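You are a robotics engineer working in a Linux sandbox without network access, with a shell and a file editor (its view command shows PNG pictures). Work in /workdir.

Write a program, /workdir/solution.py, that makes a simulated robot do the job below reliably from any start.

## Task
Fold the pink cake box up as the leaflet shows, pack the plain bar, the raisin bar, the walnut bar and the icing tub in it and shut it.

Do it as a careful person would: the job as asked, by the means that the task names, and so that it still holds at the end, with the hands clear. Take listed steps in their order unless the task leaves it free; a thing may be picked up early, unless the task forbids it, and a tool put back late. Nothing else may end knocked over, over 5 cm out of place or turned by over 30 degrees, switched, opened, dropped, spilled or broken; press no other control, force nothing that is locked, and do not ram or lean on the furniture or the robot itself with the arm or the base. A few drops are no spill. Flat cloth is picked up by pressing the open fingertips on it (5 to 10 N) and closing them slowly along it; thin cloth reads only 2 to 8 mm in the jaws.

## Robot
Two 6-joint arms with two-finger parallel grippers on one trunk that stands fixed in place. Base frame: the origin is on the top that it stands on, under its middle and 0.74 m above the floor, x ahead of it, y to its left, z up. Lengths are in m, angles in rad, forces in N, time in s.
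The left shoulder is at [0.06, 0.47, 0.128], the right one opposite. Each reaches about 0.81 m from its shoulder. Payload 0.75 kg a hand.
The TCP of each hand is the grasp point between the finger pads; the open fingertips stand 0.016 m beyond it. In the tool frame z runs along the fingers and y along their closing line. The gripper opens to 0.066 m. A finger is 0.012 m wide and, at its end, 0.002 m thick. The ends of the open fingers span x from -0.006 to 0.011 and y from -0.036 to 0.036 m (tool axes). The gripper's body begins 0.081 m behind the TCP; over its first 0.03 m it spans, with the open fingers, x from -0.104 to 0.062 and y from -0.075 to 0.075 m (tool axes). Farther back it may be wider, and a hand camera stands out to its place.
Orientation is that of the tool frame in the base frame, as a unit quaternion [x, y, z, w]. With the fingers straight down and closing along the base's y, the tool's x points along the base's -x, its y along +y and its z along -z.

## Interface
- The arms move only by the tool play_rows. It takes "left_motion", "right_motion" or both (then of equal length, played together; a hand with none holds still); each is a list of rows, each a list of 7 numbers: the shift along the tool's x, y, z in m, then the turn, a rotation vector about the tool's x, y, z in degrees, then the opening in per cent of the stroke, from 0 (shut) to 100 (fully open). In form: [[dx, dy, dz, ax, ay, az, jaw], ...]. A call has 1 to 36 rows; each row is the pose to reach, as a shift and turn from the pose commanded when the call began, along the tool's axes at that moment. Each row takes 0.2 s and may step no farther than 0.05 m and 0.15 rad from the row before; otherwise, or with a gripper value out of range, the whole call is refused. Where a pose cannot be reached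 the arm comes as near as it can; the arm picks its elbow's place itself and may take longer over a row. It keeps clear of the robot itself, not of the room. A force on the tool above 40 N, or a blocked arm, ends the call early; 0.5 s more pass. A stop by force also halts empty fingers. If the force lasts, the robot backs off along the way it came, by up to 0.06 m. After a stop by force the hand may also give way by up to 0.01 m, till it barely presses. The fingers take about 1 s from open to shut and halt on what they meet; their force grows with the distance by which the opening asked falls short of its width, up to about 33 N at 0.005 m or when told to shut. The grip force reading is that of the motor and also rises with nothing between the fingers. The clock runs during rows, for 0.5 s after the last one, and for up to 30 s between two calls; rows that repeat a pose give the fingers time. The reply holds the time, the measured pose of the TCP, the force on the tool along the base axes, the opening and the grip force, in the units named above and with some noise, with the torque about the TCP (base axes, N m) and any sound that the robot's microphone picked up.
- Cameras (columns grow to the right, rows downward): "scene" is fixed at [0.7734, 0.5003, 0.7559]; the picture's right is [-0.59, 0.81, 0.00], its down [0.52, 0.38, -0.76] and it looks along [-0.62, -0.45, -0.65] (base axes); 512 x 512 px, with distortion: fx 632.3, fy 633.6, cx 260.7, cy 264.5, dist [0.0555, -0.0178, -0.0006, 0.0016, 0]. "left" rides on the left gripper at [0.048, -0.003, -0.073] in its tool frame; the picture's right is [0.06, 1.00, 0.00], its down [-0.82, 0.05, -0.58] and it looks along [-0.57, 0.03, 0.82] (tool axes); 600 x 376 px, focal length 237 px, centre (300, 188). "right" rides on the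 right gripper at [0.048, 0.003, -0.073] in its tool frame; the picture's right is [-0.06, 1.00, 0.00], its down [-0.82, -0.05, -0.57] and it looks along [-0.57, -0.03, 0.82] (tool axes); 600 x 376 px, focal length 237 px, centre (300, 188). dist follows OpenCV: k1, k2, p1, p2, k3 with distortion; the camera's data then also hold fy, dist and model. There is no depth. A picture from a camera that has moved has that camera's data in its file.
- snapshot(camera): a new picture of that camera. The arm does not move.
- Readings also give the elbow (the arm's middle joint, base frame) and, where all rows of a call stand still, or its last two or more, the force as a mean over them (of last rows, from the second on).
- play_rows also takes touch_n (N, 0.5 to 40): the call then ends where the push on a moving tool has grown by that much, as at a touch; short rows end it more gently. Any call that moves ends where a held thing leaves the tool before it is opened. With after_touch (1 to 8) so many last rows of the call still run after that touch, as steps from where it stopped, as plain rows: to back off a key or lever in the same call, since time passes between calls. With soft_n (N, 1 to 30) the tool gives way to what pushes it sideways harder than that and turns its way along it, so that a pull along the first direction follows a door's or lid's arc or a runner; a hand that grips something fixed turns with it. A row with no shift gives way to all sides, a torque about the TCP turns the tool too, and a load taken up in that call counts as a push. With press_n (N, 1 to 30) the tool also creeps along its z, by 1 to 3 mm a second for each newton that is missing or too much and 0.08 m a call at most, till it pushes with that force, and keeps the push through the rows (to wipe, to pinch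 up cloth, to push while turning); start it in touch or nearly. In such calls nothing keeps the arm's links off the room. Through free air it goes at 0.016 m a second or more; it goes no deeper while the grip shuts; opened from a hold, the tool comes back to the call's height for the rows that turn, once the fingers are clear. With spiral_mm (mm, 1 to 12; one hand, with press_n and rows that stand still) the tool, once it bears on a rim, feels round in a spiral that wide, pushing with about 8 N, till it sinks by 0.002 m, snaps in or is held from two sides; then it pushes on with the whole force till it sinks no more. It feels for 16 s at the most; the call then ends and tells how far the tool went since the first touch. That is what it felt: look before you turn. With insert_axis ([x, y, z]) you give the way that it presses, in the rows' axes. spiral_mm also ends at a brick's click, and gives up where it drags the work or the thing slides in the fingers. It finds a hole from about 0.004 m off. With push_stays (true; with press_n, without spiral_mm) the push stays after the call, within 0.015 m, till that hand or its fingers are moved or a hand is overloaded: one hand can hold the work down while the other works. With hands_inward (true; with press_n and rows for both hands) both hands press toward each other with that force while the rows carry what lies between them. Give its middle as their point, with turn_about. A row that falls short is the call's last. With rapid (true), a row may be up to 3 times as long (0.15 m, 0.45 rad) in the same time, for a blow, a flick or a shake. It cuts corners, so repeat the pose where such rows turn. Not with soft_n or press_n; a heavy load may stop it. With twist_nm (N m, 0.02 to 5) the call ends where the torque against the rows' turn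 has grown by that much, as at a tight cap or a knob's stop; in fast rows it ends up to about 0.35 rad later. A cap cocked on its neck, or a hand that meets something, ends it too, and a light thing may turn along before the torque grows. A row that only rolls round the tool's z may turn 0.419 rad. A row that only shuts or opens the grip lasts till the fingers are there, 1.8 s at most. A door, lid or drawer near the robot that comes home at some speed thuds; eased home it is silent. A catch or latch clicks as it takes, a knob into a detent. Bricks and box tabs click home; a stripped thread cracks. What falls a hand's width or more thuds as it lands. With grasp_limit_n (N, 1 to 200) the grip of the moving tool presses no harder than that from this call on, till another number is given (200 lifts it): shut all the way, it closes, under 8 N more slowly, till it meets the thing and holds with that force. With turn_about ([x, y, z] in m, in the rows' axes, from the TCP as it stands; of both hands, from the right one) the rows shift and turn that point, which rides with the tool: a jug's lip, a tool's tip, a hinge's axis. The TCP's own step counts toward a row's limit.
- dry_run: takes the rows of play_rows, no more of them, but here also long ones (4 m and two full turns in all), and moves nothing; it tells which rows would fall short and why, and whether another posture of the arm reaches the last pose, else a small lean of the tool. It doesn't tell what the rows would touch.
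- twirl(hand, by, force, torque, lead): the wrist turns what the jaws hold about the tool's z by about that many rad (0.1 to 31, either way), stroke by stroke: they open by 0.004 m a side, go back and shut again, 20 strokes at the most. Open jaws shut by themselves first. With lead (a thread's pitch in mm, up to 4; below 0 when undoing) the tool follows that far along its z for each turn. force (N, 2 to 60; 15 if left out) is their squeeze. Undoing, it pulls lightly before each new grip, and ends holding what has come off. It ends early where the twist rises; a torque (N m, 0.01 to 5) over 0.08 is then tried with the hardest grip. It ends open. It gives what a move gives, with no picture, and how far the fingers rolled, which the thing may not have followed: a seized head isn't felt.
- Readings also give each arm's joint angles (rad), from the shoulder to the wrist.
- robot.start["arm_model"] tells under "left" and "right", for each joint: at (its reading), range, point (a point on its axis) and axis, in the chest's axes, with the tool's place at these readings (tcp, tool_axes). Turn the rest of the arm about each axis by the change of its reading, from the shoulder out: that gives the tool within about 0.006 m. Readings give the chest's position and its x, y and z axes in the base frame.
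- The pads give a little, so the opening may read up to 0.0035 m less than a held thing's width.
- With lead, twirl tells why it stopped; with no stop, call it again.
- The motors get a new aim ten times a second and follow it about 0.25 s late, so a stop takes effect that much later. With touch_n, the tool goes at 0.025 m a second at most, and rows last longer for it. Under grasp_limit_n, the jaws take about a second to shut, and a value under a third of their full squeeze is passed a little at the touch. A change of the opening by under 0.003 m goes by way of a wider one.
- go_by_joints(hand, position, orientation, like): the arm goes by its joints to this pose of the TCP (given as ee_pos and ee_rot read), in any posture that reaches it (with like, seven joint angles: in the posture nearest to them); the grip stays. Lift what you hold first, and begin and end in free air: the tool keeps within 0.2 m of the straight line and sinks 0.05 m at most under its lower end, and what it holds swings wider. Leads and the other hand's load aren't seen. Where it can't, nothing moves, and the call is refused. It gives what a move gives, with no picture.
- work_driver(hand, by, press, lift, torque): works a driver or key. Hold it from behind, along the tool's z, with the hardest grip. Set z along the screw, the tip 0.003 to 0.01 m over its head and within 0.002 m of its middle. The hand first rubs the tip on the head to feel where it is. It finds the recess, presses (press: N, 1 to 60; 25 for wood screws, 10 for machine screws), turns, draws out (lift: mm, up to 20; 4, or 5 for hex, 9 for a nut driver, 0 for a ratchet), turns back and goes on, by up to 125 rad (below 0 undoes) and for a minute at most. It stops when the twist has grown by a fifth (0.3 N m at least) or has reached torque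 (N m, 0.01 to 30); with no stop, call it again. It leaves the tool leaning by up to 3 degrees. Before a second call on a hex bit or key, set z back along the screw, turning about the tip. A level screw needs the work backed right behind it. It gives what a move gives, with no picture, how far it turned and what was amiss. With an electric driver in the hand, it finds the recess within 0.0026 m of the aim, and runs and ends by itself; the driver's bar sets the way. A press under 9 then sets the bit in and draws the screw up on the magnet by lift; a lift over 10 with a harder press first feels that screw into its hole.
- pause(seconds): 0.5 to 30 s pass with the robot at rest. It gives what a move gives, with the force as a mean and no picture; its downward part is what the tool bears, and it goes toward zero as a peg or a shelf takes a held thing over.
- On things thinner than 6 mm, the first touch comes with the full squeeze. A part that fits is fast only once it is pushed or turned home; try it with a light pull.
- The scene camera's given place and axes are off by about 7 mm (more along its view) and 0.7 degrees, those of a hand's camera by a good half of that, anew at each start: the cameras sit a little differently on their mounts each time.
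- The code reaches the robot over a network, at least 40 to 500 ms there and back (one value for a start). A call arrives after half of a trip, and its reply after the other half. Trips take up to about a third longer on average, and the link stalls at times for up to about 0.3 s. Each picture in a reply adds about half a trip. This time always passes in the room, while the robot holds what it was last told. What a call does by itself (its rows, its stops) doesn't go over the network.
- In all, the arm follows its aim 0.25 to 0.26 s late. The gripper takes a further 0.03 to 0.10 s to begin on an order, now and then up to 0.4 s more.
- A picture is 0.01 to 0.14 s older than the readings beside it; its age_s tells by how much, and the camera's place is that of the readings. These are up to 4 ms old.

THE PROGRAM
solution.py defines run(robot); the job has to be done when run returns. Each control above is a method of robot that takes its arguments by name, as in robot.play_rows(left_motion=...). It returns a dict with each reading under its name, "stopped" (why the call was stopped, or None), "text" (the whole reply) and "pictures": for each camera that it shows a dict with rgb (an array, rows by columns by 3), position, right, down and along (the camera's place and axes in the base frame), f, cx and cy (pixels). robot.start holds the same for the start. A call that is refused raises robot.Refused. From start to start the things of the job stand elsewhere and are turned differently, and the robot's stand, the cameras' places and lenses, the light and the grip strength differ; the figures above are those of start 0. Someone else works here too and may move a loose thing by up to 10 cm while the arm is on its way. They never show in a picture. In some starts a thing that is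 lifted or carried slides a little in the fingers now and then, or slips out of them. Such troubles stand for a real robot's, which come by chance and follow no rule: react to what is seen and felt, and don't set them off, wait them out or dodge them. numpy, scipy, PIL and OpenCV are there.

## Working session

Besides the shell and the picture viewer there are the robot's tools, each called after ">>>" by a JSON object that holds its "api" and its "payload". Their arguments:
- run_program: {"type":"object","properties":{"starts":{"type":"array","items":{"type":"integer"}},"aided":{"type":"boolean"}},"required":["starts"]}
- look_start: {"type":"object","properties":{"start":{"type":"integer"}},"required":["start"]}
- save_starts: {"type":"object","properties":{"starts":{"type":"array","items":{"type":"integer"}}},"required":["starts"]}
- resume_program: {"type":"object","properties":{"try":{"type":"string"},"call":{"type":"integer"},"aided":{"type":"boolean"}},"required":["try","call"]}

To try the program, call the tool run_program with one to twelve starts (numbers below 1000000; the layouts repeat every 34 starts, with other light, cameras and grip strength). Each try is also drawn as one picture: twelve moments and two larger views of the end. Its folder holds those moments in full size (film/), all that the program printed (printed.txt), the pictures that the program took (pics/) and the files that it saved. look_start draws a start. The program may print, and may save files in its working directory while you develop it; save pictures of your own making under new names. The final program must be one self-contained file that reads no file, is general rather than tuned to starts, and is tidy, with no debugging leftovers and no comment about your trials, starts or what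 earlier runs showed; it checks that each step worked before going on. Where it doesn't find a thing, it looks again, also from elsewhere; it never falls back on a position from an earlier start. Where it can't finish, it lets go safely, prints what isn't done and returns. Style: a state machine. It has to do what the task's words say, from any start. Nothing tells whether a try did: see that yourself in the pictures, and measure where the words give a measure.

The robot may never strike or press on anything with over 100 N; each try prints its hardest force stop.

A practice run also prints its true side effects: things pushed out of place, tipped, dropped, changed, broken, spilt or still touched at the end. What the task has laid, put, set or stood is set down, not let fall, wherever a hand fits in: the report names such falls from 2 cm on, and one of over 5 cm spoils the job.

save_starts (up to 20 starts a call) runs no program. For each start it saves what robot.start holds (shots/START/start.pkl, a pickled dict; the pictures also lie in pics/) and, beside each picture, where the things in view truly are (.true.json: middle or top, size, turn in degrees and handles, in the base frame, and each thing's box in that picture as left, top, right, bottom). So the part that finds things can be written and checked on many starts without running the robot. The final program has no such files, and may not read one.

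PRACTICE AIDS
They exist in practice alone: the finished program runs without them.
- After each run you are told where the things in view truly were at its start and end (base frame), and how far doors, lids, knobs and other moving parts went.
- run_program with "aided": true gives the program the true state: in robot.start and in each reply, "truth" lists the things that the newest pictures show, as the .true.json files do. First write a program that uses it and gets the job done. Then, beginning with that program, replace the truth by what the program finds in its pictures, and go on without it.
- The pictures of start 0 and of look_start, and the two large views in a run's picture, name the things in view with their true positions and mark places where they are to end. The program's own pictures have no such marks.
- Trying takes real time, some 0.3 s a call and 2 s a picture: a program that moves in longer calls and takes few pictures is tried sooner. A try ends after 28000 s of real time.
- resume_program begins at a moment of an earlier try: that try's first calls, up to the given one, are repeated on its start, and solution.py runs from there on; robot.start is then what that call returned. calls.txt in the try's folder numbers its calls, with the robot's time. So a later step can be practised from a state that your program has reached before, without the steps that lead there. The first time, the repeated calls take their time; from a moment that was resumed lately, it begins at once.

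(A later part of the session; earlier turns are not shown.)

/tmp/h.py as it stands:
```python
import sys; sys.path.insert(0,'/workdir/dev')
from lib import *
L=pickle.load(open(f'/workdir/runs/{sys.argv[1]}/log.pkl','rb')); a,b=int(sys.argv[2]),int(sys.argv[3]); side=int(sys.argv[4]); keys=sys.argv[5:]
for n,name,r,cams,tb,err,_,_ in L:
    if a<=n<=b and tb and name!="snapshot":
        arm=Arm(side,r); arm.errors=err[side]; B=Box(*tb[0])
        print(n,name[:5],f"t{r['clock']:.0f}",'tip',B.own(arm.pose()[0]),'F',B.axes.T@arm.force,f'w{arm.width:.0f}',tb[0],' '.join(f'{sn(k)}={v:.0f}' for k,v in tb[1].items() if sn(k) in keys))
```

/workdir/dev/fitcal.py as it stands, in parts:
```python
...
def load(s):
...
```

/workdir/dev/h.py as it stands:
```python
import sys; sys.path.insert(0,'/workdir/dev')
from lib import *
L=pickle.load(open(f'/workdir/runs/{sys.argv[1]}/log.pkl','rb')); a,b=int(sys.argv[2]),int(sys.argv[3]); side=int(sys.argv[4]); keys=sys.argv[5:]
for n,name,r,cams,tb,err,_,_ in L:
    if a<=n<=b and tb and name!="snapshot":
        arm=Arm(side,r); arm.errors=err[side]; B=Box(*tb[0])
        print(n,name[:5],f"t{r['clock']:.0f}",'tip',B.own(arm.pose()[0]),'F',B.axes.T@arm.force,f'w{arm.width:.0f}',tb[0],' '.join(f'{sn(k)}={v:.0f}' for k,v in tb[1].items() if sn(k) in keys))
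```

```bash
cd /workdir; for s in 4 9 22 28; do echo START $s; grep -E '^==|Trying|STOP|SOUND|items' runs/045_start$s/out.txt | cut -c1-230; done
```

```text
START 4
== line the box up for the back wall 1 t=150 [64]  box[ 233. -102.   13.] 
== line the box up for the back wall 2 t=192 [84]  box[ 243. -100.   20.] 
== line the box up for the back wall 3 t=231 [102]  box[252. -96.  24.] 
== fold the back wall 1 t=331 [139]  box[259. -98.  23.] be+=-33 back=84 be-=-26 wing-=2 lid=-43
== line the box up for the front wall 1 t=374 [158]  box[263. -93.   6.] be+=-33 back=83 be-=-26 wing-=2 lid=-47
== line the box up for the front wall 2 t=410 [174]  box[273. -88.   3.] be+=-34 back=83 be-=-26 wing-=2 lid=-47
== fold the front wall 1 t=481 [202]  box[272. -90.   3.] fe+=-32 front=94 be+=-33 back=83 fe-=-32 be-=-26 wing-=2 lid=-47
  STOP[234] stopped in row 1 (right hand): the held thing left the tool; the commanded pose is now the measured one
Trying to fold the right ears: stopped in row 1 (right hand): the held thing left the tool; the commanded pose is now the measured one
== fold the right ears 1 t=566 [243]  box[273. -91.   1.] fe+=-32 front=92 be+=-33 back=83 fe-=92 be-=85 lid=-44
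== fold the left ears 1 t=653 [287]  box[274. -90.   1.] fe+=88 front=91 be+=87 wing+=-16 fe-=92 be-=85 lid=-42
  SOUND[316] heard click, click
== roll the right wall 1 t=726 [324]  box[274. -92.   1.] fe+=88 front=91 be+=87 wing+=-16 fe-=90 out-=90 in-=92 top-=88 be-=90 lid=-43
  SOUND[350] heard click, click
== roll the left wall 1 t=794 [358]  box[275. -91.   1.] fe+=90 out+=90 top+=89 in+=92 front=91 wing+=-16 fe-=90 out-=90 in-=92 top-=88 be-=90 lid=-43
== slide the tray to the things 1 t=821 [369]  box[236.  -4.   0.] fe+=90 out+=90 top+=89 in+=91 front=91 be+=90 back=86 wing+=-16 fe-=90 out-=90 in-=92 top-=88 lid=-45
== fold the right wing 1 t=894 [397]  box[236.  -6.   0.] fe+=90 out+=90 top+=89 in+=91 front=91 be+=90 back=86 wing+=-16 fe-=90 out-=90 in-=92 top-=88 wing-=92 lid=-32
== fold the left wing 1 t=972 [428]  box[237.  -4.   0.] fe+=90 out+=90 top+=89 in+=90 front=91 back=86 wing+=91 fe-=90 out-=90 in-=92 top-=88 be-=90 wing-=92 lid=-33
== pack the plain bar 1 t=1016 [452]  box[236.  -4.   0.] fe+=90 out+=90 top+=89 in+=90 front=91 be+=90 back=86 wing+=91 fe-=90 out-=90 in-=92 top-=88 wing-=92 lid=-33
items pla[-39. -43.  12.] y1 t0 | rai[-67. 273.  20.] y1 t0 | wal[-137.  253.   20.] y10 t0 | ici[-206.  250.   21.] y6 t0
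== pack the raisin bar 1 t=1059 [478]  box[236.  -4.   0.] fe+=90 out+=90 top+=89 in+=90 front=91 be+=90 back=86 wing+=91 fe-=90 out-=90 in-=92 top-=88 be-=90 wing-=92 lid=-33
items pla[-39. -43.  12.] y1 t0 | rai[-39.  39.  12.] y1 t0 | wal[-137.  253.   20.] y10 t0 | ici[-206.  250.   21.] y6 t0
== pack the walnut bar 1 t=1104 [504]  box[235.  -4.   0.] fe+=90 out+=90 top+=89 in+=90 front=91 be+=90 back=86 wing+=91 fe-=90 out-=90 in-=92 top-=88 be-=90 wing-=92 lid=-33
items pla[-40. -42.  12.] y0 t0 | rai[-39.  39.  12.] y1 t0 | wal[ 15. -37.  12.] y1 t0 | ici[-205.  250.   21.] y6 t0
== pack the icing tub 1 t=1144 [527]  box[236.  -3.   0.] fe+=90 out+=90 top+=89 in+=90 front=91 be+=90 back=86 wing+=91 fe-=90 out-=90 in-=92 top-=88 wing-=92 lid=-33
items pla[-40. -42.  12.] y0 t0 | rai[-39.  39.  12.] y1 t0 | wal[ 14. -38.  12.] y1 t0 | ici[21. 42. 13.] y-83 t0
== crease the tuck 1 t=1213 [554]  box[245.  -1.  -1.] fe+=90 out+=90 top+=89 in+=90 be+=90 back=86 wing+=91 fe-=90 out-=90 in-=92 top-=88 wing-=92 lid=16 tuck=47
== shut the lid 1 t=1291 [592]  box[249.  -3.  -4.] fe+=90 out+=90 top+=89 in+=90 front=91 wing+=91 fe-=90 out-=90 in-=92 top-=88 wing-=92 lid=93 tuck=87
START 9
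== line the box up for the back wall 1 t=151 [60]  box[ 284. -102.   11.] 
== line the box up for the back wall 2 t=197 [80]  box[ 294. -101.   19.] 
== line the box up for the back wall 3 t=244 [102]  box[298. -98.  21.] 
== line the box up for the back wall 4 t=285 [120]  box[296. -99.  22.] 
== fold the back wall 1 t=392 [158]  box[307. -92.  20.] be-=-27 back=84 wing-=4 lid=-40 be+=-31
== line the box up for the front wall 1 t=440 [179]  box[319. -90.   1.] be-=-27 back=83 wing-=4 lid=-41 be+=-32
== fold the front wall 1 t=516 [208]  box[318. -91.   0.] fe-=-31 front=94 be-=-27 back=83 wing-=4 fe+=-31 lid=-42 be+=-32
== fold the right ears 1 t=610 [251]  box[320. -92.   0.] fe-=88 front=91 be-=88 back=83 wing-=9 fe+=-31 lid=-48
  STOP[280] stopped in row 1 (left hand): the held thing left the tool; the commanded pose is now the measured one
Trying to fold the left ears: stopped in row 1 (left hand): the held thing left the tool; the commanded pose is now the measured one
== fold the left ears 1 t=697 [289]  box[317. -90.   2.] fe-=88 front=91 be-=88 back=75 wing-=9 fe+=88 lid=-42 be+=86
== stand the walls up 1 t=756 [316]  box[318. -90.   2.] fe-=88 be-=88 back=83 wing-=9 fe+=88 lid=-44 be+=86
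== line the box up for the side walls 1 t=798 [335]  box[321. -90.   1.] fe-=88 be-=88 back=83 wing-=9 fe+=88 lid=-44 be+=86
  SOUND[363] heard click, click
== roll the right wall 1 t=879 [371]  box[322. -92.   1.] fe-=90 in-=92 top-=88 out-=90 be-=90 back=86 wing-=9 fe+=88 lid=-44 be+=86
  SOUND[399] heard click, click
== roll the left wall 1 t=959 [407]  box[322. -93.   2.] fe-=90 in-=88 top-=91 out-=90 in+=92 top+=88 be-=90 back=86 wing-=9 out+=90 fe+=90 lid=-44
== slide the tray to the things 1 t=988 [418]  box[232.  -2.  -1.] fe-=90 in-=88 top-=91 out-=90 in+=92 front=91 top+=88 back=86 wing-=9 out+=90 fe+=90 lid=-44 be+=90
== fold the right wing 1 t=1074 [452]  box[232.  -3.  -1.] fe-=90 in-=88 top-=91 out-=90 in+=92 front=91 top+=88 back=87 wing-=91 out+=90 fe+=90 lid=-35 be+=90
== fold the left wing 1 t=1159 [486]  box[233.  -1.  -1.] fe-=90 in-=88 top-=91 out-=90 in+=92 front=91 top+=88 be-=90 back=87 wing-=91 out+=90 fe+=90 lid=-34 wing+=91
== pack the plain bar 1 t=1214 [516]  box[230.  -1.  -2.] fe-=90 in-=88 top-=91 out-=90 in+=92 front=91 top+=88 be-=90 back=87 wing-=91 out+=90 fe+=90 lid=-34 be+=90 wing+=91
items pla[-36.4 -45.3  12. ] y5 t0 | rai[-43.  314.7  20. ] y-7 t0 | wal[-115.7  305.1   20. ] y2 t0 | ici[-184.   312.8   21. ] y-2 t0
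== pack the raisin bar 1 t=1267 [546]  box[229.   0.  -1.] fe-=90 in-=88 top-=91 out-=90 in+=92 front=91 top+=88 be-=90 back=87 wing-=91 out+=90 fe+=90 lid=-34 be+=90 wing+=91
items pla[-37.2 -45.7  12. ] y5 t0 | rai[-38.7  40.3  12. ] y1 t0 | wal[-109.4  306.1   20. ] y1 t0 | ici[-177.5  314.9   21. ] y-3 t0
== pack the walnut bar 1 t=1318 [573]  box[230.   0.  -1.] fe-=90 in-=88 top-=91 out-=90 in+=92 front=90 top+=88 back=87 wing-=91 out+=90 fe+=90 lid=-34 be+=90 wing+=91
items pla[-40.3 -42.7  12. ] y0 t0 | rai[-39.7  40.3  12. ] y1 t0 | wal[ 11.6 -33.8  12. ] y0 t0 | ici[-178.5  314.9   21. ] y-3 t0
== pack the icing tub 1 t=1371 [603]  box[232.   6.   0.] fe-=90 in-=88 top-=91 out-=90 in+=92 front=90 top+=88 back=87 wing-=91 out+=90 fe+=90 lid=-34 be+=90 wing+=91
items pla[-40. -43.  12.] y0 t0 | rai[-40.  41.  12.] y1 t0 | wal[ 11. -34.  12.] y0 t0 | ici[19. 42. 13.] y84 t0
== crease the tuck 1 t=1445 [631]  box[241.   5.  -2.] fe-=90 in-=88 top-=91 out-=90 in+=92 top+=88 back=87 wing-=91 out+=90 fe+=90 lid=15 be+=90 wing+=91 tuck=47
== shut the lid 1 t=1524 [666]  box[242.   4.  -5.] fe-=90 in-=88 top-=91 out-=90 in+=92 front=90 top+=88 wing-=91 out+=90 fe+=90 lid=93 wing+=91 tuck=86
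START 22
== line the box up for the back wall 1 t=142 [63]  box[ 295. -100.   23.] 
== fold the back wall 1 t=240 [103]  box[305. -97.  20.] be-=-20 back=82 be+=-28 lid=-40 wing-=3
== line the box up for the front wall 1 t=281 [122]  box[322. -91.   1.] be-=-20 back=82 be+=-28 lid=-42 wing-=3
== fold the front wall 1 t=348 [150]  box[321. -93.   0.] fe-=-21 front=91 be-=-20 back=82 fe+=-21 be+=-28 lid=-42 wing-=3
  STOP[176] stopped in row 1 (right hand): the held thing left the tool; the commanded pose is now the measured one
Trying to fold the right ears: stopped in row 1 (right hand): the held thing left the tool; the commanded pose is now the measured one
== fold the right ears 1 t=421 [185]  box[322. -95.  -2.] fe-=88 front=89 be-=83 back=82 fe+=-20 be+=-28 lid=-43 wing-=3
== fold the left ears 1 t=498 [226]  box[325. -95.  -1.] fe-=88 be-=82 back=83 fe+=90 be+=87 lid=-40 wing-=3 wing+=-11
  SOUND[251] heard click, click
== roll the right wall 1 t=561 [259]  box[325. -99.  -2.] fe-=90 in-=92 top-=88 out-=90 be-=90 back=86 fe+=90 be+=87 lid=-41 wing-=3 wing+=-11
== line the box up for the side walls 1 t=583 [270]  box[325. -96.  -1.] fe-=90 in-=92 top-=88 out-=90 front=88 be-=90 back=86 fe+=90 be+=87 lid=-42 wing-=3 wing+=-11
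  SOUND[293] heard click, click
== roll the left wall 1 t=641 [301]  box[325. -97.  -1.] fe-=90 in-=91 top-=89 out-=90 be-=90 in+=92 back=86 out+=90 fe+=90 top+=89 lid=-42 wing-=3 wing+=-11
== slide the tray to the things 1 t=670 [314]  box[234.  -3.  -1.] fe-=90 in-=91 top-=89 out-=90 front=88 in+=91 back=86 out+=90 fe+=90 be+=90 top+=89 lid=-43 wing-=3 wing+=-11
== fold the right wing 1 t=743 [344]  box[235.  -6.  -1.] fe-=90 in-=91 top-=89 out-=90 front=88 be-=90 in+=91 back=86 out+=90 fe+=90 be+=90 top+=89 lid=-33 wing-=91 wing+=-11
== fold the left wing 1 t=817 [376]  box[236.  -4.  -1.] fe-=90 in-=91 top-=88 out-=90 front=88 be-=90 in+=91 back=86 out+=90 fe+=90 top+=88 lid=-32 wing-=91 wing+=92
== pack the plain bar 1 t=862 [403]  box[236.  -4.  -1.] fe-=90 in-=91 top-=88 out-=90 front=88 in+=91 back=86 out+=90 fe+=90 be+=90 top+=88 lid=-32 wing-=91 wing+=92
items pla[-38.3 -39.7  12. ] y0 t0 | rai[-61.2 299.   20. ] y3 t0 | wal[-131.8  276.7   20. ] y12 t0 | ici[-200.8  272.5   21. ] y8 t0
== pack the raisin bar 1 t=901 [427]  box[236.  -4.  -1.] fe-=90 in-=91 top-=88 out-=90 front=88 in+=91 back=86 out+=90 fe+=90 be+=90 top+=88 lid=-32 wing-=91 wing+=92
items pla[-38.3 -39.7  12. ] y0 t0 | rai[-38.7  40.3  12. ] y0 t0 | wal[-131.8  276.7   20. ] y12 t0 | ici[-200.8  272.5   21. ] y8 t0
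== pack the walnut bar 1 t=942 [452]  box[236.  -4.  -1.] fe-=90 in-=91 top-=88 out-=90 front=88 be-=90 in+=91 back=86 out+=90 fe+=90 be+=90 top+=88 lid=-32 wing-=91 wing+=92
items pla[-38.3 -39.7  12. ] y0 t0 | rai[-38.7  40.3  12. ] y0 t0 | wal[ 16.7 -37.7  12. ] y0 t0 | ici[-200.8  272.5   21. ] y8 t0
== pack the icing tub 1 t=982 [478]  box[236.  -2.  -1.] fe-=90 in-=91 top-=88 out-=90 front=88 in+=91 back=86 out+=90 fe+=90 be+=90 top+=88 lid=-32 wing-=91 wing+=92
items pla[-37.3 -39.7  12. ] y0 t0 | rai[-38.7  39.3  12. ] y0 t0 | wal[ 17.7 -37.7  12. ] y0 t0 | ici[25.3 42.4 13. ] y-83 t0
== crease the tuck 1 t=1047 [504]  box[246.  -1.  -2.] fe-=90 in-=91 top-=88 out-=90 in+=91 back=86 out+=90 fe+=90 be+=90 top+=88 lid=16 wing-=91 wing+=92 tuck=48
== shut the lid 1 t=1119 [543]  box[249.  -3.  -6.] fe-=90 in-=91 top-=88 out-=90 front=88 in+=91 out+=90 fe+=90 top+=88 lid=94 wing-=91 wing+=92 tuck=85
START 28
== line the box up for the back wall 1 t=143 [59]  box[298. -96.  25.] 
Trying to fold the back wall: the lid is not between the fingers
== fold the back wall 1 t=215 [89]  box[311. -84.  14.] 
== line the box up for the back wall 2 t=253 [106]  box[300. -94.  23.] 
== fold the back wall 2 t=362 [143]  box[307. -94.  22.] be-=-18 back=84 lid=-38 be+=-29 wing-=7
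== line the box up for the front wall 1 t=407 [164]  box[321. -91.  -1.] be-=-18 back=82 lid=-40 be+=-29 wing-=7
== fold the front wall 1 t=478 [192]  box[320. -93.  -1.] fe-=-34 fe+=-29 be-=-18 back=82 front=95 lid=-40 be+=-29 wing-=7
== fold the right ears 1 t=564 [235]  box[ 301. -101.  -13.] fe-=-4 fe+=-28 be-=-18 back=83 front=85 lid=-41 be+=-29 wing-=7
== line the box up for the ears 1 t=604 [253]  box[316. -93.  -3.] fe-=-4 fe+=-28 be-=-18 back=82 lid=-41 be+=-28 wing-=7
  STOP[284] stopped in row 1 (right hand): the held thing left the tool; the commanded pose is now the measured one
Trying to fold the right ears: stopped in row 1 (right hand): the held thing left the tool; the commanded pose is now the measured one
== fold the right ears 2 t=688 [293]  box[315. -96.  -4.] fe-=88 fe+=-28 be-=88 back=82 front=92 lid=-45 be+=-28 wing-=10
  STOP[326] stopped in row 1 (left hand): the held thing left the tool; the commanded pose is now the measured one
Trying to fold the left ears: stopped in row 1 (left hand): the held thing left the tool; the commanded pose is now the measured one
== fold the left ears 1 t=775 [335]  box[314. -96.  -2.] fe-=88 fe+=90 be-=88 back=76 front=91 lid=-40 be+=85 wing-=10
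== stand the walls up 1 t=828 [360]  box[314. -95.  -2.] fe-=88 fe+=90 be-=88 back=82 lid=-39 be+=85 wing-=10
== line the box up for the side walls 1 t=862 [375]  box[322. -93.   0.] fe-=88 fe+=90 be-=88 back=82 lid=-39 be+=85 wing-=10
== roll the right wall 1 t=931 [410]  box[323. -96.   0.] in-=97 fe-=90 top-=83 out-=90 fe+=90 be-=90 back=85 lid=-40 be+=85 wing-=10
  SOUND[413] heard click, click
== latch the right wall 1 t=954 [419]  box[323. -95.   0.] in-=90 fe-=90 top-=89 out-=90 fe+=90 be-=90 back=85 front=91 lid=-40 be+=85 wing-=10
  STOP[446] stopped in row 2 (left hand): the held thing left the tool; the commanded pose is now the measured one
Trying to roll the left wall: stopped in row 2 (left hand): the held thing left the tool; the commanded pose is now the measured one
== roll the left wall 1 t=1025 [455]  box[324. -95.  -1.] in-=90 fe-=90 top-=89 out-=90 in+=43 top+=57 fe+=89 out+=51 be-=90 back=86 lid=-40 wing-=10
  STOP[472] stopped in row 1 (left hand): the held thing left the tool; the commanded pose is now the measured one
Trying to roll the left wall: stopped in row 1 (left hand): the held thing left the tool; the commanded pose is now the measured one
== roll the left wall 2 t=1079 [481]  box[325. -95.  -1.] in-=90 fe-=90 top-=89 out-=90 in+=43 top+=57 fe+=89 out+=51 be-=90 back=86 lid=-40 wing-=10
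== roll the left wall 3 t=1138 [511]  box[325. -96.  -2.] in-=89 fe-=90 top-=90 out-=90 in+=95 top+=84 fe+=90 out+=90 be-=90 back=86 lid=-40 wing-=10
  SOUND[517] heard click, click
== latch the left wall 1 t=1166 [523]  box[325. -97.  -2.] in-=89 fe-=90 top-=90 out-=90 in+=91 top+=88 fe+=90 out+=90 be-=90 back=86 front=91 lid=-40 be+=90 wing-=10
== slide the tray to the things 1 t=1193 [534]  box[240.  -2.  -1.] in-=89 fe-=90 top-=90 out-=90 in+=92 top+=89 fe+=90 out+=90 back=86 front=91 lid=-41 be+=90 wing-=10
== fold the right wing 1 t=1270 [565]  box[241.  -4.  -2.] in-=89 fe-=90 top-=90 out-=90 in+=91 top+=88 fe+=90 out+=90 back=91 front=91 lid=-38 be+=90 wing-=93
== fold the left wing 1 t=1346 [597]  box[242.  -3.  -2.] in-=89 fe-=90 top-=90 out-=90 in+=91 top+=88 fe+=90 out+=90 back=91 front=91 lid=-31 wing-=93 wing+=92
== pack the plain bar 1 t=1391 [622]  box[239.  -3.  -2.] in-=89 fe-=90 top-=90 out-=90 in+=91 top+=88 fe+=90 out+=90 back=91 front=91 lid=-32 wing-=93 wing+=92
items pla[-38.5 -42.4  12. ] y3 t0 | rai[-81.3 292.3  20. ] y9 t0 | wal[-148.3  264.    20. ] y18 t0 | ici[-216.9  252.6   21. ] y14 t0
== pack the raisin bar 1 t=1441 [652]  box[236.  -1.  -1.] in-=89 fe-=90 top-=90 out-=90 in+=91 top+=88 fe+=90 out+=90 be-=90 back=91 front=91 lid=-32 wing-=93 wing+=92
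items pla[-37.3 -42.7  12. ] y3 t0 | rai[-37.7  42.3  12. ] y2 t0 | wal[-140.6  264.6   20. ] y17 t0 | ici[-209.5  254.4   21. ] y13 t0
== pack the walnut bar 1 t=1487 [679]  box[236.  -1.  -1.] in-=89 fe-=90 top-=90 out-=90 in+=91 top+=88 fe+=90 out+=90 be-=90 back=91 front=87 lid=-32 wing-=93 wing+=92
items pla[-38.3 -42.7  12. ] y3 t0 | rai[-37.8  43.3  12. ] y2 t0 | wal[ 13.6 -34.8  12. ] y-1 t0 | ici[-209.5  254.4   21. ] y13 t0
== pack the icing tub 1 t=1532 [705]  box[236.   2.  -1.] in-=89 fe-=90 top-=90 out-=90 in+=91 top+=88 fe+=90 out+=90 back=91 front=87 lid=-32 wing-=93 wing+=92
items pla[-37.2 -43.7  12. ] y3 t0 | rai[-37.7  42.3  12. ] y2 t0 | wal[ 14.6 -35.8  12. ] y-1 t0 | ici[24.3 41.4 13. ] y-80 t0
== crease the tuck 1 t=1600 [732]  box[243.   1.  -3.] in-=89 fe-=90 top-=90 out-=90 in+=91 top+=88 fe+=90 out+=90 back=91 front=87 lid=16 wing-=93 tuck=48 wing+=92
  STOP[767] stopped in row 4 (right hand): the held thing left the tool; the commanded pose is now the measured one
Trying to shut the lid: stopped in row 4 (right hand): the held thing left the tool; the commanded pose is now the measured one
== shut the lid 1 t=1686 [776]  box[249.   0.  -6.] in-=90 fe-=90 top-=90 out-=90 in+=91 top+=88 fe+=90 out+=90 back=91 front=89 lid=91 wing-=93 tuck=89 wing+=92
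```

```bash
cd /workdir; for s in 1 4 9 11 13 16 22 25 28 33; do echo START $s; grep -E '  (level|pinched|pulled down|open|propped) box' runs/045_start$s/out.txt | head -8 | sed -E 's/wing[+-]=[-0-9]+ ?//g; s/lid=[-0-9]+ ?//; s/box\[[^]]*\]//' | cut -c1-170; done
```

```text
START 1
[378]   level  fe-=90 in-=13 top-=80 out-=90 front=90 be-=93 back=83 fe+=90 be+=86
[383]   pinched  fe-=90 in-=77 top-=90 out-=89 front=90 be-=90 back=86 fe+=90 be+=86
[389]   pinched  fe-=90 in-=85 top-=85 out-=89 front=90 be-=90 back=86 fe+=90 be+=86
[395]   pinched  fe-=90 in-=105 top-=75 out-=90 front=90 be-=90 back=86 fe+=90 be+=86
[397]   pulled down  fe-=90 in-=92 top-=88 out-=90 front=90 be-=90 back=86 fe+=90 be+=86
[398]   open  fe-=90 in-=92 top-=88 out-=90 front=90 be-=90 back=86 fe+=90 be+=86
[422]   level  in-=92 top-=88 out-=90 in+=13 top+=76 be-=90 back=86 out+=90 fe+=90 be+=90
[447]   propped  in-=92 top-=88 out-=90 in+=26 top+=59 be-=90 back=86 out+=84 fe+=89 be+=89
START 4
[309]   level  fe+=88 front=91 be+=87 back=84 fe-=92 out-=90 in-=11 top-=81 be-=90
[314]   pinched  fe+=88 front=91 be+=87 back=86 fe-=90 out-=90 in-=104 top-=76 be-=90
[316]   pulled down  fe+=88 front=91 be+=87 back=86 fe-=90 out-=90 in-=92 top-=88 be-=90
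[317]   open  fe+=88 front=91 be+=87 back=86 fe-=90 out-=90 in-=92 top-=88 be-=90
[343]   level  fe+=90 out+=90 top+=79 in+=12 be+=90 back=86 out-=90 in-=92 top-=88 be-=90
[348]   pinched  fe+=90 out+=90 top+=73 in+=108 be+=90 back=86 out-=90 in-=92 top-=88 be-=90
[350]   pulled down  fe+=90 out+=90 top+=89 in+=92 be+=90 back=86 out-=90 in-=92 top-=88 be-=90
[351]   open  fe+=90 out+=90 top+=89 in+=92 be+=90 back=86 out-=90 in-=92 top-=88 be-=90
START 9
[356]   level  fe-=90 in-=13 top-=81 out-=90 front=91 be-=90 back=84 fe+=88 be+=86
[361]   pinched  fe-=90 in-=104 top-=76 out-=90 front=91 be-=90 back=86 fe+=88 be+=86
[363]   pulled down  fe-=90 in-=92 top-=88 out-=90 front=91 be-=90 back=86 fe+=88 be+=86
[364]   open  fe-=90 in-=92 top-=88 out-=90 front=91 be-=90 back=86 fe+=88 be+=86
[392]   level  in-=88 top-=91 out-=90 in+=11 top+=77 be-=90 back=86 out+=90 fe+=90 be+=90
[397]   pinched  in-=88 top-=91 out-=90 in+=106 top+=75 be-=90 back=86 out+=90 fe+=90 be+=90
[399]   pulled down  in-=88 top-=91 out-=90 in+=92 top+=88 be-=90 back=86 out+=90 fe+=90 be+=90
[400]   open  in-=88 top-=91 out-=90 in+=92 top+=88 be-=90 back=86 out+=90 fe+=90 be+=90
START 11
[366]   level  in-=12 fe-=90 out-=90 fe+=88 be-=90 back=85 front=90 be+=83
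[391]   propped  in-=27 top-=59 fe-=89 out-=84 fe+=88 be-=89 back=86 front=90 be+=83
[393]   level  in-=30 top-=72 fe-=89 out-=81 fe+=88 be-=89 back=86 front=90 be+=83
[398]   pinched  in-=76 top-=91 fe-=90 out-=89 fe+=88 be-=90 back=86 front=90 be+=83
[404]   pinched  in-=105 top-=75 fe-=90 out-=90 fe+=88 be-=90 back=86 front=90 be+=83
[406]   pulled down  in-=92 top-=89 fe-=90 out-=90 fe+=88 be-=90 back=86 front=90 be+=83
[407]   open  in-=92 top-=89 fe-=90 out-=90 fe+=88 be-=90 back=86 front=90 be+=83
[434]   level  in-=88 top-=91 out-=90 in+=12 fe+=90 be-=90 top+=81 back=86 out+=90 be+=90
START 13
[332]   level  fe-=90 be+=85 in-=22 top-=70 out-=90 front=92 be-=93 back=82 fe+=87
[337]   pinched  fe-=90 be+=85 in-=106 top-=74 out-=90 front=91 be-=90 back=86 fe+=87
[339]   pulled down  fe-=90 be+=85 in-=92 top-=88 out-=90 front=91 be-=90 back=86 fe+=87
[340]   open  fe-=90 be+=85 in-=92 top-=88 out-=90 front=91 be-=90 back=86 fe+=87
[365]   level  fe-=90 in+=12 top+=80 be+=90 in-=91 out+=90 out-=90 be-=90 back=86 fe+=90
[370]   pinched  fe-=90 in+=105 top+=76 be+=90 in-=91 out+=90 out-=90 be-=90 back=86 fe+=90
[372]   pulled down  fe-=90 in+=92 top+=88 be+=90 in-=91 out+=90 out-=90 be-=90 back=86 fe+=90
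[373]   open  fe-=90 in+=92 top+=89 be+=90 in-=91 out+=90 out-=90 be-=90 back=86 fe+=90
START 16
[273]   level  in-=13 fe-=90 top-=82 out-=90 be-=92 back=84 front=91 be+=88 fe+=90
[278]   pinched  in-=72 fe-=90 top-=94 out-=89 be-=90 back=86 front=91 be+=88 fe+=90
[284]   pinched  in-=81 fe-=90 top-=88 out-=89 be-=90 back=85 front=91 be+=88 fe+=90
[290]   pinched  in-=106 fe-=90 top-=73 out-=90 be-=90 back=85 front=91 be+=88 fe+=90
[292]   pulled down  in-=92 fe-=90 top-=88 out-=90 be-=90 back=85 front=91 be+=88 fe+=90
[293]   open  in-=92 fe-=90 top-=88 out-=90 be-=90 back=85 front=91 be+=88 fe+=90
[322]   level  in-=90 top-=89 out-=90 in+=11 be-=90 back=85 out+=90 be+=90 fe+=90 top+=79
[327]   pinched  in-=90 top-=89 out-=90 in+=106 be-=90 back=86 out+=90 be+=90 fe+=90 top+=75
START 22
[244]   level  fe-=90 in-=16 top-=76 out-=90 front=89 be-=95 back=82 fe+=90 be+=87
[249]   pinched  fe-=90 in-=106 top-=74 out-=90 front=88 be-=90 back=86 fe+=90 be+=87
[251]   pulled down  fe-=90 in-=92 top-=88 out-=90 front=88 be-=90 back=86 fe+=90 be+=87
[252]   open  fe-=90 in-=92 top-=88 out-=90 front=88 be-=90 back=86 fe+=90 be+=87
[286]   level  in-=91 top-=88 out-=90 be-=90 in+=15 back=86 out+=90 fe+=90 be+=90 top+=76
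[291]   pinched  in-=91 top-=89 out-=90 be-=90 in+=105 back=86 out+=90 fe+=90 be+=90 top+=75
[293]   pulled down  in-=91 top-=89 out-=90 be-=90 in+=92 back=86 out+=90 fe+=90 be+=90 top+=89
[294]   open  in-=91 top-=89 out-=90 be-=90 in+=92 back=86 out+=90 fe+=90 be+=90 top+=89
START 25
[308]   level  fe+=88 front=91 be+=86 back=83 fe-=92 out-=90 top-=76 in-=15 be-=93
[336]   propped  fe+=88 front=91 be+=86 back=85 fe-=90 out-=89 top-=58 in-=26 be-=89
[338]   level  fe+=88 front=91 be+=86 back=85 fe-=90 out-=86 top-=68 in-=28 be-=89
[343]   pinched  fe+=88 front=91 be+=86 back=86 fe-=90 out-=90 top-=73 in-=106 be-=90
[345]   pulled down  fe+=88 front=91 be+=86 back=86 fe-=90 out-=90 top-=88 in-=92 be-=90
[346]   open  fe+=88 front=91 be+=86 back=86 fe-=90 out-=90 top-=88 in-=92 be-=90
[370]   level  fe+=90 out+=90 top+=76 in+=12 be+=90 back=86 out-=90 top-=88 in-=92 be-=90
[375]   pinched  fe+=90 out+=90 top+=74 in+=106 be+=90 back=86 out-=90 top-=88 in-=92 be-=90
START 28
[395]   level  in-=18 fe-=90 top-=76 out-=90 fe+=90 be-=94 back=82 front=91 be+=85
[400]   pinched  in-=106 fe-=90 top-=74 out-=90 fe+=90 be-=90 back=86 front=91 be+=85
[402]   pulled down  in-=104 fe-=90 top-=76 out-=90 fe+=90 be-=90 back=86 front=91 be+=85
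[403]   open  in-=97 fe-=90 top-=82 out-=90 fe+=90 be-=90 back=86 front=91 be+=85
[436]   level  in-=90 top-=89 out-=90 in+=11 top+=80 fe+=90 out+=90 be-=90 back=85 be+=90
[441]   pinched  in-=90 top-=89 out-=90 in+=83 top+=86 fe+=90 out+=89 be-=90 back=86 be+=90
[466]   propped  in-=90 top-=89 out-=90 in+=43 top+=57 fe+=89 out+=84 be-=90 back=86 be+=89
[468]   level  in-=90 top-=89 out-=90 in+=43 top+=56 fe+=90 out+=83 be-=90 back=86 be+=89
START 33
[301]   level  in-=22 top-=71 fe+=88 out-=90 be-=90 fe-=91 back=85 front=92 be+=84
[306]   pinched  in-=105 top-=75 fe+=88 out-=90 be-=90 fe-=90 back=86 front=91 be+=84
[308]   pulled down  in-=92 top-=88 fe+=88 out-=90 be-=90 fe-=90 back=86 front=91 be+=84
[309]   open  in-=92 top-=88 fe+=88 out-=90 be-=90 fe-=90 back=86 front=91 be+=84
[335]   level  in-=91 top-=88 fe+=90 out-=90 be-=90 in+=11 top+=79 out+=90 back=86 be+=90
[340]   pinched  in-=91 top-=88 fe+=90 out-=90 be-=90 in+=106 top+=75 out+=90 back=86 be+=90
[342]   pulled down  in-=91 top-=88 fe+=90 out-=90 be-=90 in+=104 top+=76 out+=90 back=86 be+=90
[343]   open  in-=91 top-=89 fe+=90 out-=90 be-=90 in+=96 top+=83 out+=90 back=86 be+=90
```

```bash
cd /workdir; cat > dev/t_drag.py <<'EOF'
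from lib import *
import re
for run in sorted(glob.glob('/workdir/runs/045_*')):
    L=pickle.load(open(run+'/log.pkl','rb')); T={e[0]:e for e in L}
    edge=[e[7][3] for e in L if e[7] and e[7][3]][-1]
    prev=[e[4][0] for e in L if e[0]<=41 and e[4]][-1]
    for line in open(run+'/out.txt'):
        m=re.match(r'== (.*) (\d) t=\d+ \[(\d+)\]',line)
        if not m: continue
        now=T[int(m[3])][4][0]
        if 'line the box' in m[1] and 'side' not in m[1]:
            goal=(LIFTING_PLACE if 'back' in m[1] else WORKING_PLACE)+(edge,0,0)
            print(run[-7:],m[1][-10:],m[2],'from',prev,'want',goal-prev,'miss',goal-now)
        prev=now
EOF
cd dev; python t_drag.py; python - <<'EOF'
import json,glob,numpy as np
for k in range(34):
    f=glob.glob(f'/workdir/shots/{k}/pics/*scene.true.json')[0]; t=json.load(open(f)); t=t if isinstance(t,list) else t.get('things',t)
    b=[x for x in t if x['name']=='pink cake box']
    if b: b=b[0]; print(k,np.round(np.array(b['centre'][:2])*1000),round((b['yaw']-90+90)%180-90),end=' | ')
EOF
```

```text
_start1  back wall 1 from [206. -42. -22.] want [ 96.9 -58.   47. ] miss [5.9 0.  0. ]
_start1  back wall 2 from [289. -89.  14.] want [ 13.9 -11.   11. ] miss [-0.1 -4.   0. ]
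_start1 front wall 1 from [312. -96.  23.] want [ 12.9   1.  -23. ] miss [ 6.9 -1.  -7. ]
_start1 front wall 2 from [318. -94.   7.] want [ 6.9 -1.  -7. ] miss [-2.1 -4.  -1. ]
_start1 r the ears 1 from [315. -99.  -6.] want [9.9 4.  6. ] miss [ 0.9 -1.   1. ]
start11  back wall 1 from [197. -42.  15.] want [104.3 -58.   10. ] miss [46.3 -1.  15. ]
start11  back wall 2 from [255. -99.  10.] want [46.3 -1.  15. ] miss [-0.7 -3.   1. ]
start11  back wall 3 from [315. -84.  24.] want [-13.7 -16.    1. ] miss [-2.7 -5.  -2. ]
start11  back wall 4 from [304. -95.  27.] want [-2.7 -5.  -2. ] miss [-1.7 -5.  -7. ]
start11 front wall 1 from [306. -97.  33.] want [ 17.3   2.  -33. ] miss [ 15.3   2.  -15. ]
start11 front wall 2 from [308. -97.  15.] want [ 15.3   2.  -15. ] miss [ 3.3 -6.  -3. ]
start11 front wall 3 from [320. -89.   3.] want [ 3.3 -6.  -3. ] miss [ 1.3 -3.  -2. ]
start13  back wall 1 from [193. -41. -22.] want [106.6 -59.   47. ] miss [ 4.6 -2.   1. ]
start13 front wall 1 from [297. -91.  23.] want [ 24.6  -4.  -23. ] miss [ 6.6 -4.   0. ]
start13 r the ears 1 from [ 296. -100.  -12.] want [25.6  5.  12. ] miss [2.6 1.  4. ]
start16  back wall 1 from [225. -61.  -6.] want [ 76.4 -39.   31. ] miss [ 4.4 -5.   0. ]
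start16 front wall 1 from [301. -88.  21.] want [ 22.4  -7.  -21. ] miss [ 1.4 -5.   0. ]
start19  back wall 1 from [ 138. -133.   15.] want [112.9  33.   10. ] miss [112.9  32.   10. ]
start19  back wall 2 from [ 138. -132.   15.] want [112.9  32.   10. ] miss [112.9  30.   10. ]
start19  back wall 3 from [ 138. -130.   15.] want [112.9  30.   10. ] miss [112.9  30.   10. ]
start19  back wall 4 from [ 138. -130.   15.] want [112.9  30.   10. ] miss [112.9  29.   10. ]
start19  back wall 5 from [ 138. -129.   15.] want [112.9  29.   10. ] miss [112.9  28.   10. ]
start19  back wall 6 from [ 138. -128.   15.] want [112.9  28.   10. ] miss [111.9  27.   10. ]
start19  back wall 7 from [ 139. -127.   15.] want [111.9  27.   10. ] miss [111.9  25.   10. ]
start19  back wall 8 from [ 139. -125.   15.] want [111.9  25.   10. ] miss [111.9  25.   10. ]
start22  back wall 1 from [ 188. -152.   -9.] want [112.2  52.   34. ] miss [5.2 0.  2. ]
start22 front wall 1 from [305. -97.  20.] want [ 17.2   2.  -20. ] miss [ 0.2 -4.  -1. ]
start25  back wall 1 from [198. -34. -33.] want [102.8 -66.   58. ] miss [56.8  1.  23. ]
start25  back wall 2 from [ 244. -101.    2.] want [56.8  1.  23. ] miss [20.8  5.   9. ]
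start25  back wall 3 from [ 280. -105.   16.] want [20.8  5.   9. ] miss [3.8 0.  3. ]
start25 front wall 1 from [300. -92.  21.] want [ 22.8  -3.  -21. ] miss [ -3.2 -10.   -1. ]
start28  back wall 1 from [214. -50.   2.] want [ 86. -50.  23.] miss [ 2. -4.  0.]
start28  back wall 2 from [311. -84.  14.] want [-11. -16.  11.] miss [-0. -6.  2.]
start28 front wall 1 from [307. -94.  22.] want [ 15.  -1. -22.] miss [ 1. -4.  1.]
start28 r the ears 1 from [ 301. -101.  -13.] want [21.  6. 13.] miss [ 6. -2.  3.]
start33  back wall 1 from [199. -48.  26.] want [103.4 -52.   -1. ] miss [ 3.4 -4.  -1. ]
start33 front wall 1 from [306. -89.  23.] want [ 18.4  -6.  -23. ] miss [ 1.4 -6.  -2. ]
start33 r the ears 1 from [315. -93.  -7.] want [ 9.4 -2.   7. ] miss [2.4 3.  0. ]
_start4  back wall 1 from [184. -81. -19.] want [ 66.9 -19.   44. ] miss [17.9  2.  12. ]
_start4  back wall 2 from [ 233. -102.   13.] want [17.9  2.  12. ] miss [7.9 0.  5. ]
_start4  back wall 3 from [ 243. -100.   20.] want [7.9 0.  5. ] miss [-1.1 -4.   1. ]
_start4 front wall 1 from [259. -98.  23.] want [ 13.9   3.  -23. ] miss [ 9.9 -2.  -6. ]
_start4 front wall 2 from [263. -93.   6.] want [ 9.9 -2.  -6. ] miss [-0.1 -7.  -3. ]
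_start6  back wall 1 from [ 185. -140.   17.] want [114.9  40.    8. ] miss [ 0.9 -1.   0. ]
_start6 front wall 1 from [304. -93.  24.] want [ 17.9  -2.  -24. ] miss [-10.1  -7.   -2. ]
_start6 front wall 2 from [332. -88.   2.] want [-10.1  -7.   -2. ] miss [-1.1 -4.  -1. ]
_start9  back wall 1 from [242. -75. -17.] want [ 59.5 -25.   42. ] miss [17.5  2.  14. ]
_start9  back wall 2 from [ 284. -102.   11.] want [17.5  2.  14. ] miss [7.5 1.  6. ]
_start9  back wall 3 from [ 294. -101.   19.] want [7.5 1.  6. ] miss [ 3.5 -2.   4. ]
_start9  back wall 4 from [298. -98.  21.] want [ 3.5 -2.   4. ] miss [ 5.5 -1.   3. ]
_start9 front wall 1 from [307. -92.  20.] want [ 16.5  -3.  -20. ] miss [ 4.5 -5.  -1. ]
0 [171. -36.] 30 | 1 [206. -42.] -22 | 2 [237. -65.] -4 | 3 [204. -44.] -19 | 4 [184. -81.] -19 | 5 [189. -84.] 18 | 6 [ 185. -140.] 17 | 7 [ 229. -129.] -13 | 8 [ 171. -114.] -8 | 9 [242. -75.] -17 | 10 [ 156. -143.] 7 | 11 [197. -42.] 15 | 12 [ 168. -125.] -5 | 13 [193. -41.] -22 | 14 [195. -48.] -6 | 15 [ 151. -134.] 2 | 16 [225. -61.] -6 | 17 [176. -56.] -26 | 18 [250. -26.] -6 | 19 [ 138. -133.] 15 | 20 [198. -93.] 34 | 21 [243. -42.] -17 | 22 [ 188. -152.] -9 | 23 [247. -73.] 14 | 24 [ 177. -124.] 1 | 25 [198. -34.] -33 | 26 [246. -83.] -8 | 27 [207. -75.] 39 | 28 [214. -50.] 2 | 29 [ 231. -125.] -23 | 30 [ 244. -124.] 10 | 31 [ 224. -109.] -13 | 32 [147. -31.] 18 | 33 [199. -48.] 26 | 
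```

```bash
cd /workdir; for s in 25 4 11; do echo S $s; python dev/h.py 045_start$s 42 62 -1 | cut -c1-120 | awk '{print}' | sed -n '4,16p'; python dev/h.py 045_start$s 42 62 1 | cut -c1-120 | sed -n '7,16p'; done
```

```text
S 25
45 play_ t102 tip [ -6.  -89.    8.2] F [ 0.8 -2.5  0.5] w0 [198. -34. -33.] 
46 play_ t105 tip [ -6.  -89.    8.2] F [ 0.7 -1.   0. ] w0 [198. -34. -33.] 
47 play_ t106 tip [ -6.  -89.    8.2] F [ 0.9 -0.8  0.2] w0 [198. -34. -33.] 
48 play_ t107 tip [ -6.4 -88.2   8.7] F [ 0.3 -0.8  0.5] w0 [198. -34. -33.] 
49 play_ t108 tip [ -6.4 -88.2   8.7] F [-1.1 -1.7 -0.4] w0 [198. -34. -33.] 
50 play_ t110 tip [ -6.4 -87.6   5.7] F [-0.5  2.6  7.1] w0 [199. -30. -33.] 
51 play_ t118 tip [ 59.7 -87.6   4.2] F [-3.9 -2.2  7. ] w0 [257. -77. -19.] 
52 play_ t122 tip [ 84.7 -84.1   3.8] F [-3.7 -4.1 10.2] w0 [253. -97.  -1.] 
53 play_ t124 tip [ 85.  -84.5   3.7] F [2.  1.3 9.2] w0 [ 247. -101.    2.] 
54 play_ t125 tip [ 85.9 -83.    3.8] F [4.5 3.1 7.3] w0 [ 245. -102.    2.] 
55 play_ t126 tip [ 85.3 -82.9   4.5] F [3.9 2.9 8.3] w0 [ 245. -102.    2.] 
56 play_ t129 tip [  95.4 -103.1  114.5] F [ 1.3  0.4 -1.4] w0 [ 244. -101.    2.] 
57 play_ t132 tip [  95.5 -102.9  115.1] F [ 0.6  1.1 -2. ] w0 [ 244. -101.    2.] 
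48 play_ t107 tip [ -5.2 118.5  10.7] F [ 3.8 -1.5 -1.2] w0 [198. -34. -33.] 
49 play_ t108 tip [ -6.  119.4   9.4] F [-0.4  0.6  0.2] w0 [198. -34. -33.] 
50 play_ t110 tip [ -1.6 114.2   3.5] F [-3.3  2.7 11.5] w0 [199. -30. -33.] 
51 play_ t118 tip [  6.7 108.7   3.5] F [-0.4  2.7  9.3] w0 [257. -77. -19.] 
52 play_ t122 tip [  7.3 103.6   3.1] F [2.4 3.7 7.9] w0 [253. -97.  -1.] 
53 play_ t124 tip [  4.4 102.8   3.3] F [ 6.2 -2.5  7.7] w0 [ 247. -101.    2.] 
54 play_ t125 tip [  3.3 103.2   4.2] F [ 5.9 -4.4  8.6] w0 [ 245. -102.    2.] 
55 play_ t126 tip [  1.  105.2   3.3] F [ 6.  -5.8  8.4] w0 [ 245. -102.    2.] 
56 play_ t129 tip [  0.7 104.3   3.6] F [ 4.  -3.4  8.4] w0 [ 244. -101.    2.] 
57 play_ t132 tip [ -6.9 121.9 113.7] F [ 0.3 -0.  -2.5] w0 [ 244. -101.    2.] 
S 4
45 play_ t108 tip [ -9.4 -90.3  10.3] F [-0.8  2.6 -1.4] w0 [184. -80. -18.] 
46 play_ t109 tip [ -6.4 -90.6   7.8] F [-0.  -1.9  0.6] w0 [184. -80. -18.] 
47 play_ t114 tip [ -6.5 -91.7   6.8] F [-0.8 -1.5 -0.1] w0 [184. -80. -18.] 
48 play_ t116 tip [ -6.5 -91.7   6.8] F [-0.4 -0.9  1.1] w0 [184. -80. -18.] 
49 play_ t117 tip [ -6.5 -91.7   6.8] F [-0.5 -1.2  1.5] w0 [184. -80. -18.] 
50 play_ t119 tip [ -6.4 -92.    6.6] F [ 0.2 -0.5  0.4] w0 [184. -80. -18.] 
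51 play_ t120 tip [ -6.5 -91.2   7.1] F [ 0.2 -0.7 -0.1] w0 [184. -80. -18.] 
52 play_ t122 tip [ -6.1 -89.3   5.9] F [-0.8 -0.9  6.9] w0 [184. -78. -18.] 
53 play_ t131 tip [ 31.  -88.    4.6] F [-4.6 -3.3  6.6] w0 [ 237. -100.    9.] 
54 play_ t132 tip [ 31.  -88.8   4.7] F [-7.2 -4.6  9. ] w0 [ 238. -100.   10.] 
55 play_ t134 tip [ 31.8 -89.    5. ] F [-1.1  0.5  9.7] w0 [ 233. -101.   13.] 
56 play_ t135 tip [ 30.2 -89.1   4.8] F [2.4 4.4 7.1] w0 [ 233. -102.   13.] 
57 play_ t136 tip [ 29.5 -89.9   4.2] F [3.8 4.4 8.7] w0 [ 233. -102.   13.] 
48 play_ t116 tip [ -5.  118.3   7.7] F [ 1.  -0.1  1.8] w0 [184. -80. -18.] 
49 play_ t117 tip [ -5.  118.4   6. ] F [-2.   1.1  0.7] w0 [184. -80. -18.] 
50 play_ t119 tip [ -1.5 114.9  10.2] F [-1.4  2.4  0.2] w0 [184. -80. -18.] 
51 play_ t120 tip [ -4.3 117.5   7.1] F [0.9 0.3 0. ] w0 [184. -80. -18.] 
52 play_ t122 tip [ -2.5 113.9   4.5] F [-0.7  1.  10.2] w0 [184. -78. -18.] 
53 play_ t131 tip [ -6.5 108.3   4.4] F [ 2.6  7.3 10.5] w0 [ 237. -100.    9.] 
54 play_ t132 tip [ -7.4 107.2   4.4] F [ 3.4  8.4 13.4] w0 [ 238. -100.   10.] 
55 play_ t134 tip [-15.1 110.4   4.2] F [ 3.1 -3.9  7.4] w0 [ 233. -101.   13.] 
56 play_ t135 tip [-15.3 111.    5.1] F [ 2.8 -4.1  9.2] w0 [ 233. -102.   13.] 
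57 play_ t136 tip [-15.2 111.4   4.2] F [ 3.  -1.7  9.5] w0 [ 233. -102.   13.] 
S 11
45 play_ t100 tip [ -7.2 -89.9   6. ] F [ 0.9 -0.   0.3] w0 [197. -42.  15.] 
46 play_ t102 tip [ -5.2 -87.2   5. ] F [0.6 0.3 5.9] w0 [197. -43.  15.] 
47 play_ t108 tip [ 61.5 -91.1   4.1] F [-6.5 -1.8  9.9] w0 [255. -99.  10.] 
48 play_ t110 tip [ 61.6 -91.4   4.3] F [-1.8  4.5  5.8] w0 [255. -99.  10.] 
49 play_ t111 tip [ 61.3 -91.5   3.5] F [1.1 8.4 7.1] w0 [255. -99.  10.] 
50 play_ t112 tip [ 61.5 -92.4   3.8] F [ 1.7 10.6  9.9] w0 [255. -99.  10.] 
51 play_ t115 tip [  65.1 -110.3  114.3] F [-0.2  0.6 -1.4] w0 [255. -99.  10.] 
52 play_ t118 tip [  65.7 -110.2  116.9] F [-0.   0.5 -2. ] w0 [255. -99.  10.] 
53 play_ t120 tip [  44.5 -195.6  187.2] F [3.2 0.2 0.9] w66 [255. -99.  10.] 
56 play_ t125 tip [ -12.8 -329.3  290.4] F [ 0.6 -0.4 -2.3] w66 [255. -99.  10.] 
58 play_ t129 tip [  -5.7 -116.7  104.7] F [1.1 0.3 1.7] w0 [255. -99.  10.] 
59 play_ t131 tip [ -6.7 -89.4   7.9] F [0.2 0.5 1.6] w0 [255. -99.  10.] 
60 play_ t135 tip [ -7.6 -89.9   6.7] F [0.3 0.4 0.8] w0 [255. -99.  10.] 
48 play_ t110 tip [  9.7 101.3   5.2] F [ 1.9 -5.3  6.3] w0 [255. -99.  10.] 
49 play_ t111 tip [  9.7 102.2   4.4] F [ 1.5 -5.2 10.3] w0 [255. -99.  10.] 
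50 play_ t112 tip [  9.7 101.6   5.4] F [ 2.1 -7.   8.5] w0 [255. -99.  10.] 
51 play_ t115 tip [  9.7 102.2   4.8] F [ 0.9 -4.1 10.5] w0 [255. -99.  10.] 
52 play_ t118 tip [  3.9 120.3 113.9] F [-0.7 -0.7 -1.7] w0 [255. -99.  10.] 
53 play_ t120 tip [106.  150.6 186.3] F [-2.2  3.  -1.1] w66 [255. -99.  10.] 
56 play_ t125 tip [132.  503.8 290.7] F [ 2.6 -0.5  0.8] w66 [255. -99.  10.] 
58 play_ t129 tip [130.4 504.4 289.8] F [ 1.1 -1.1  0.3] w66 [255. -99.  10.] 
59 play_ t131 tip [130.5 504.8 289.8] F [1.1 0.4 1. ] w66 [255. -99.  10.] 
60 play_ t135 tip [ -6.  144.  106.8] F [ 0.1 -0.5  0.7] w0 [255. -99.  10.] 
```

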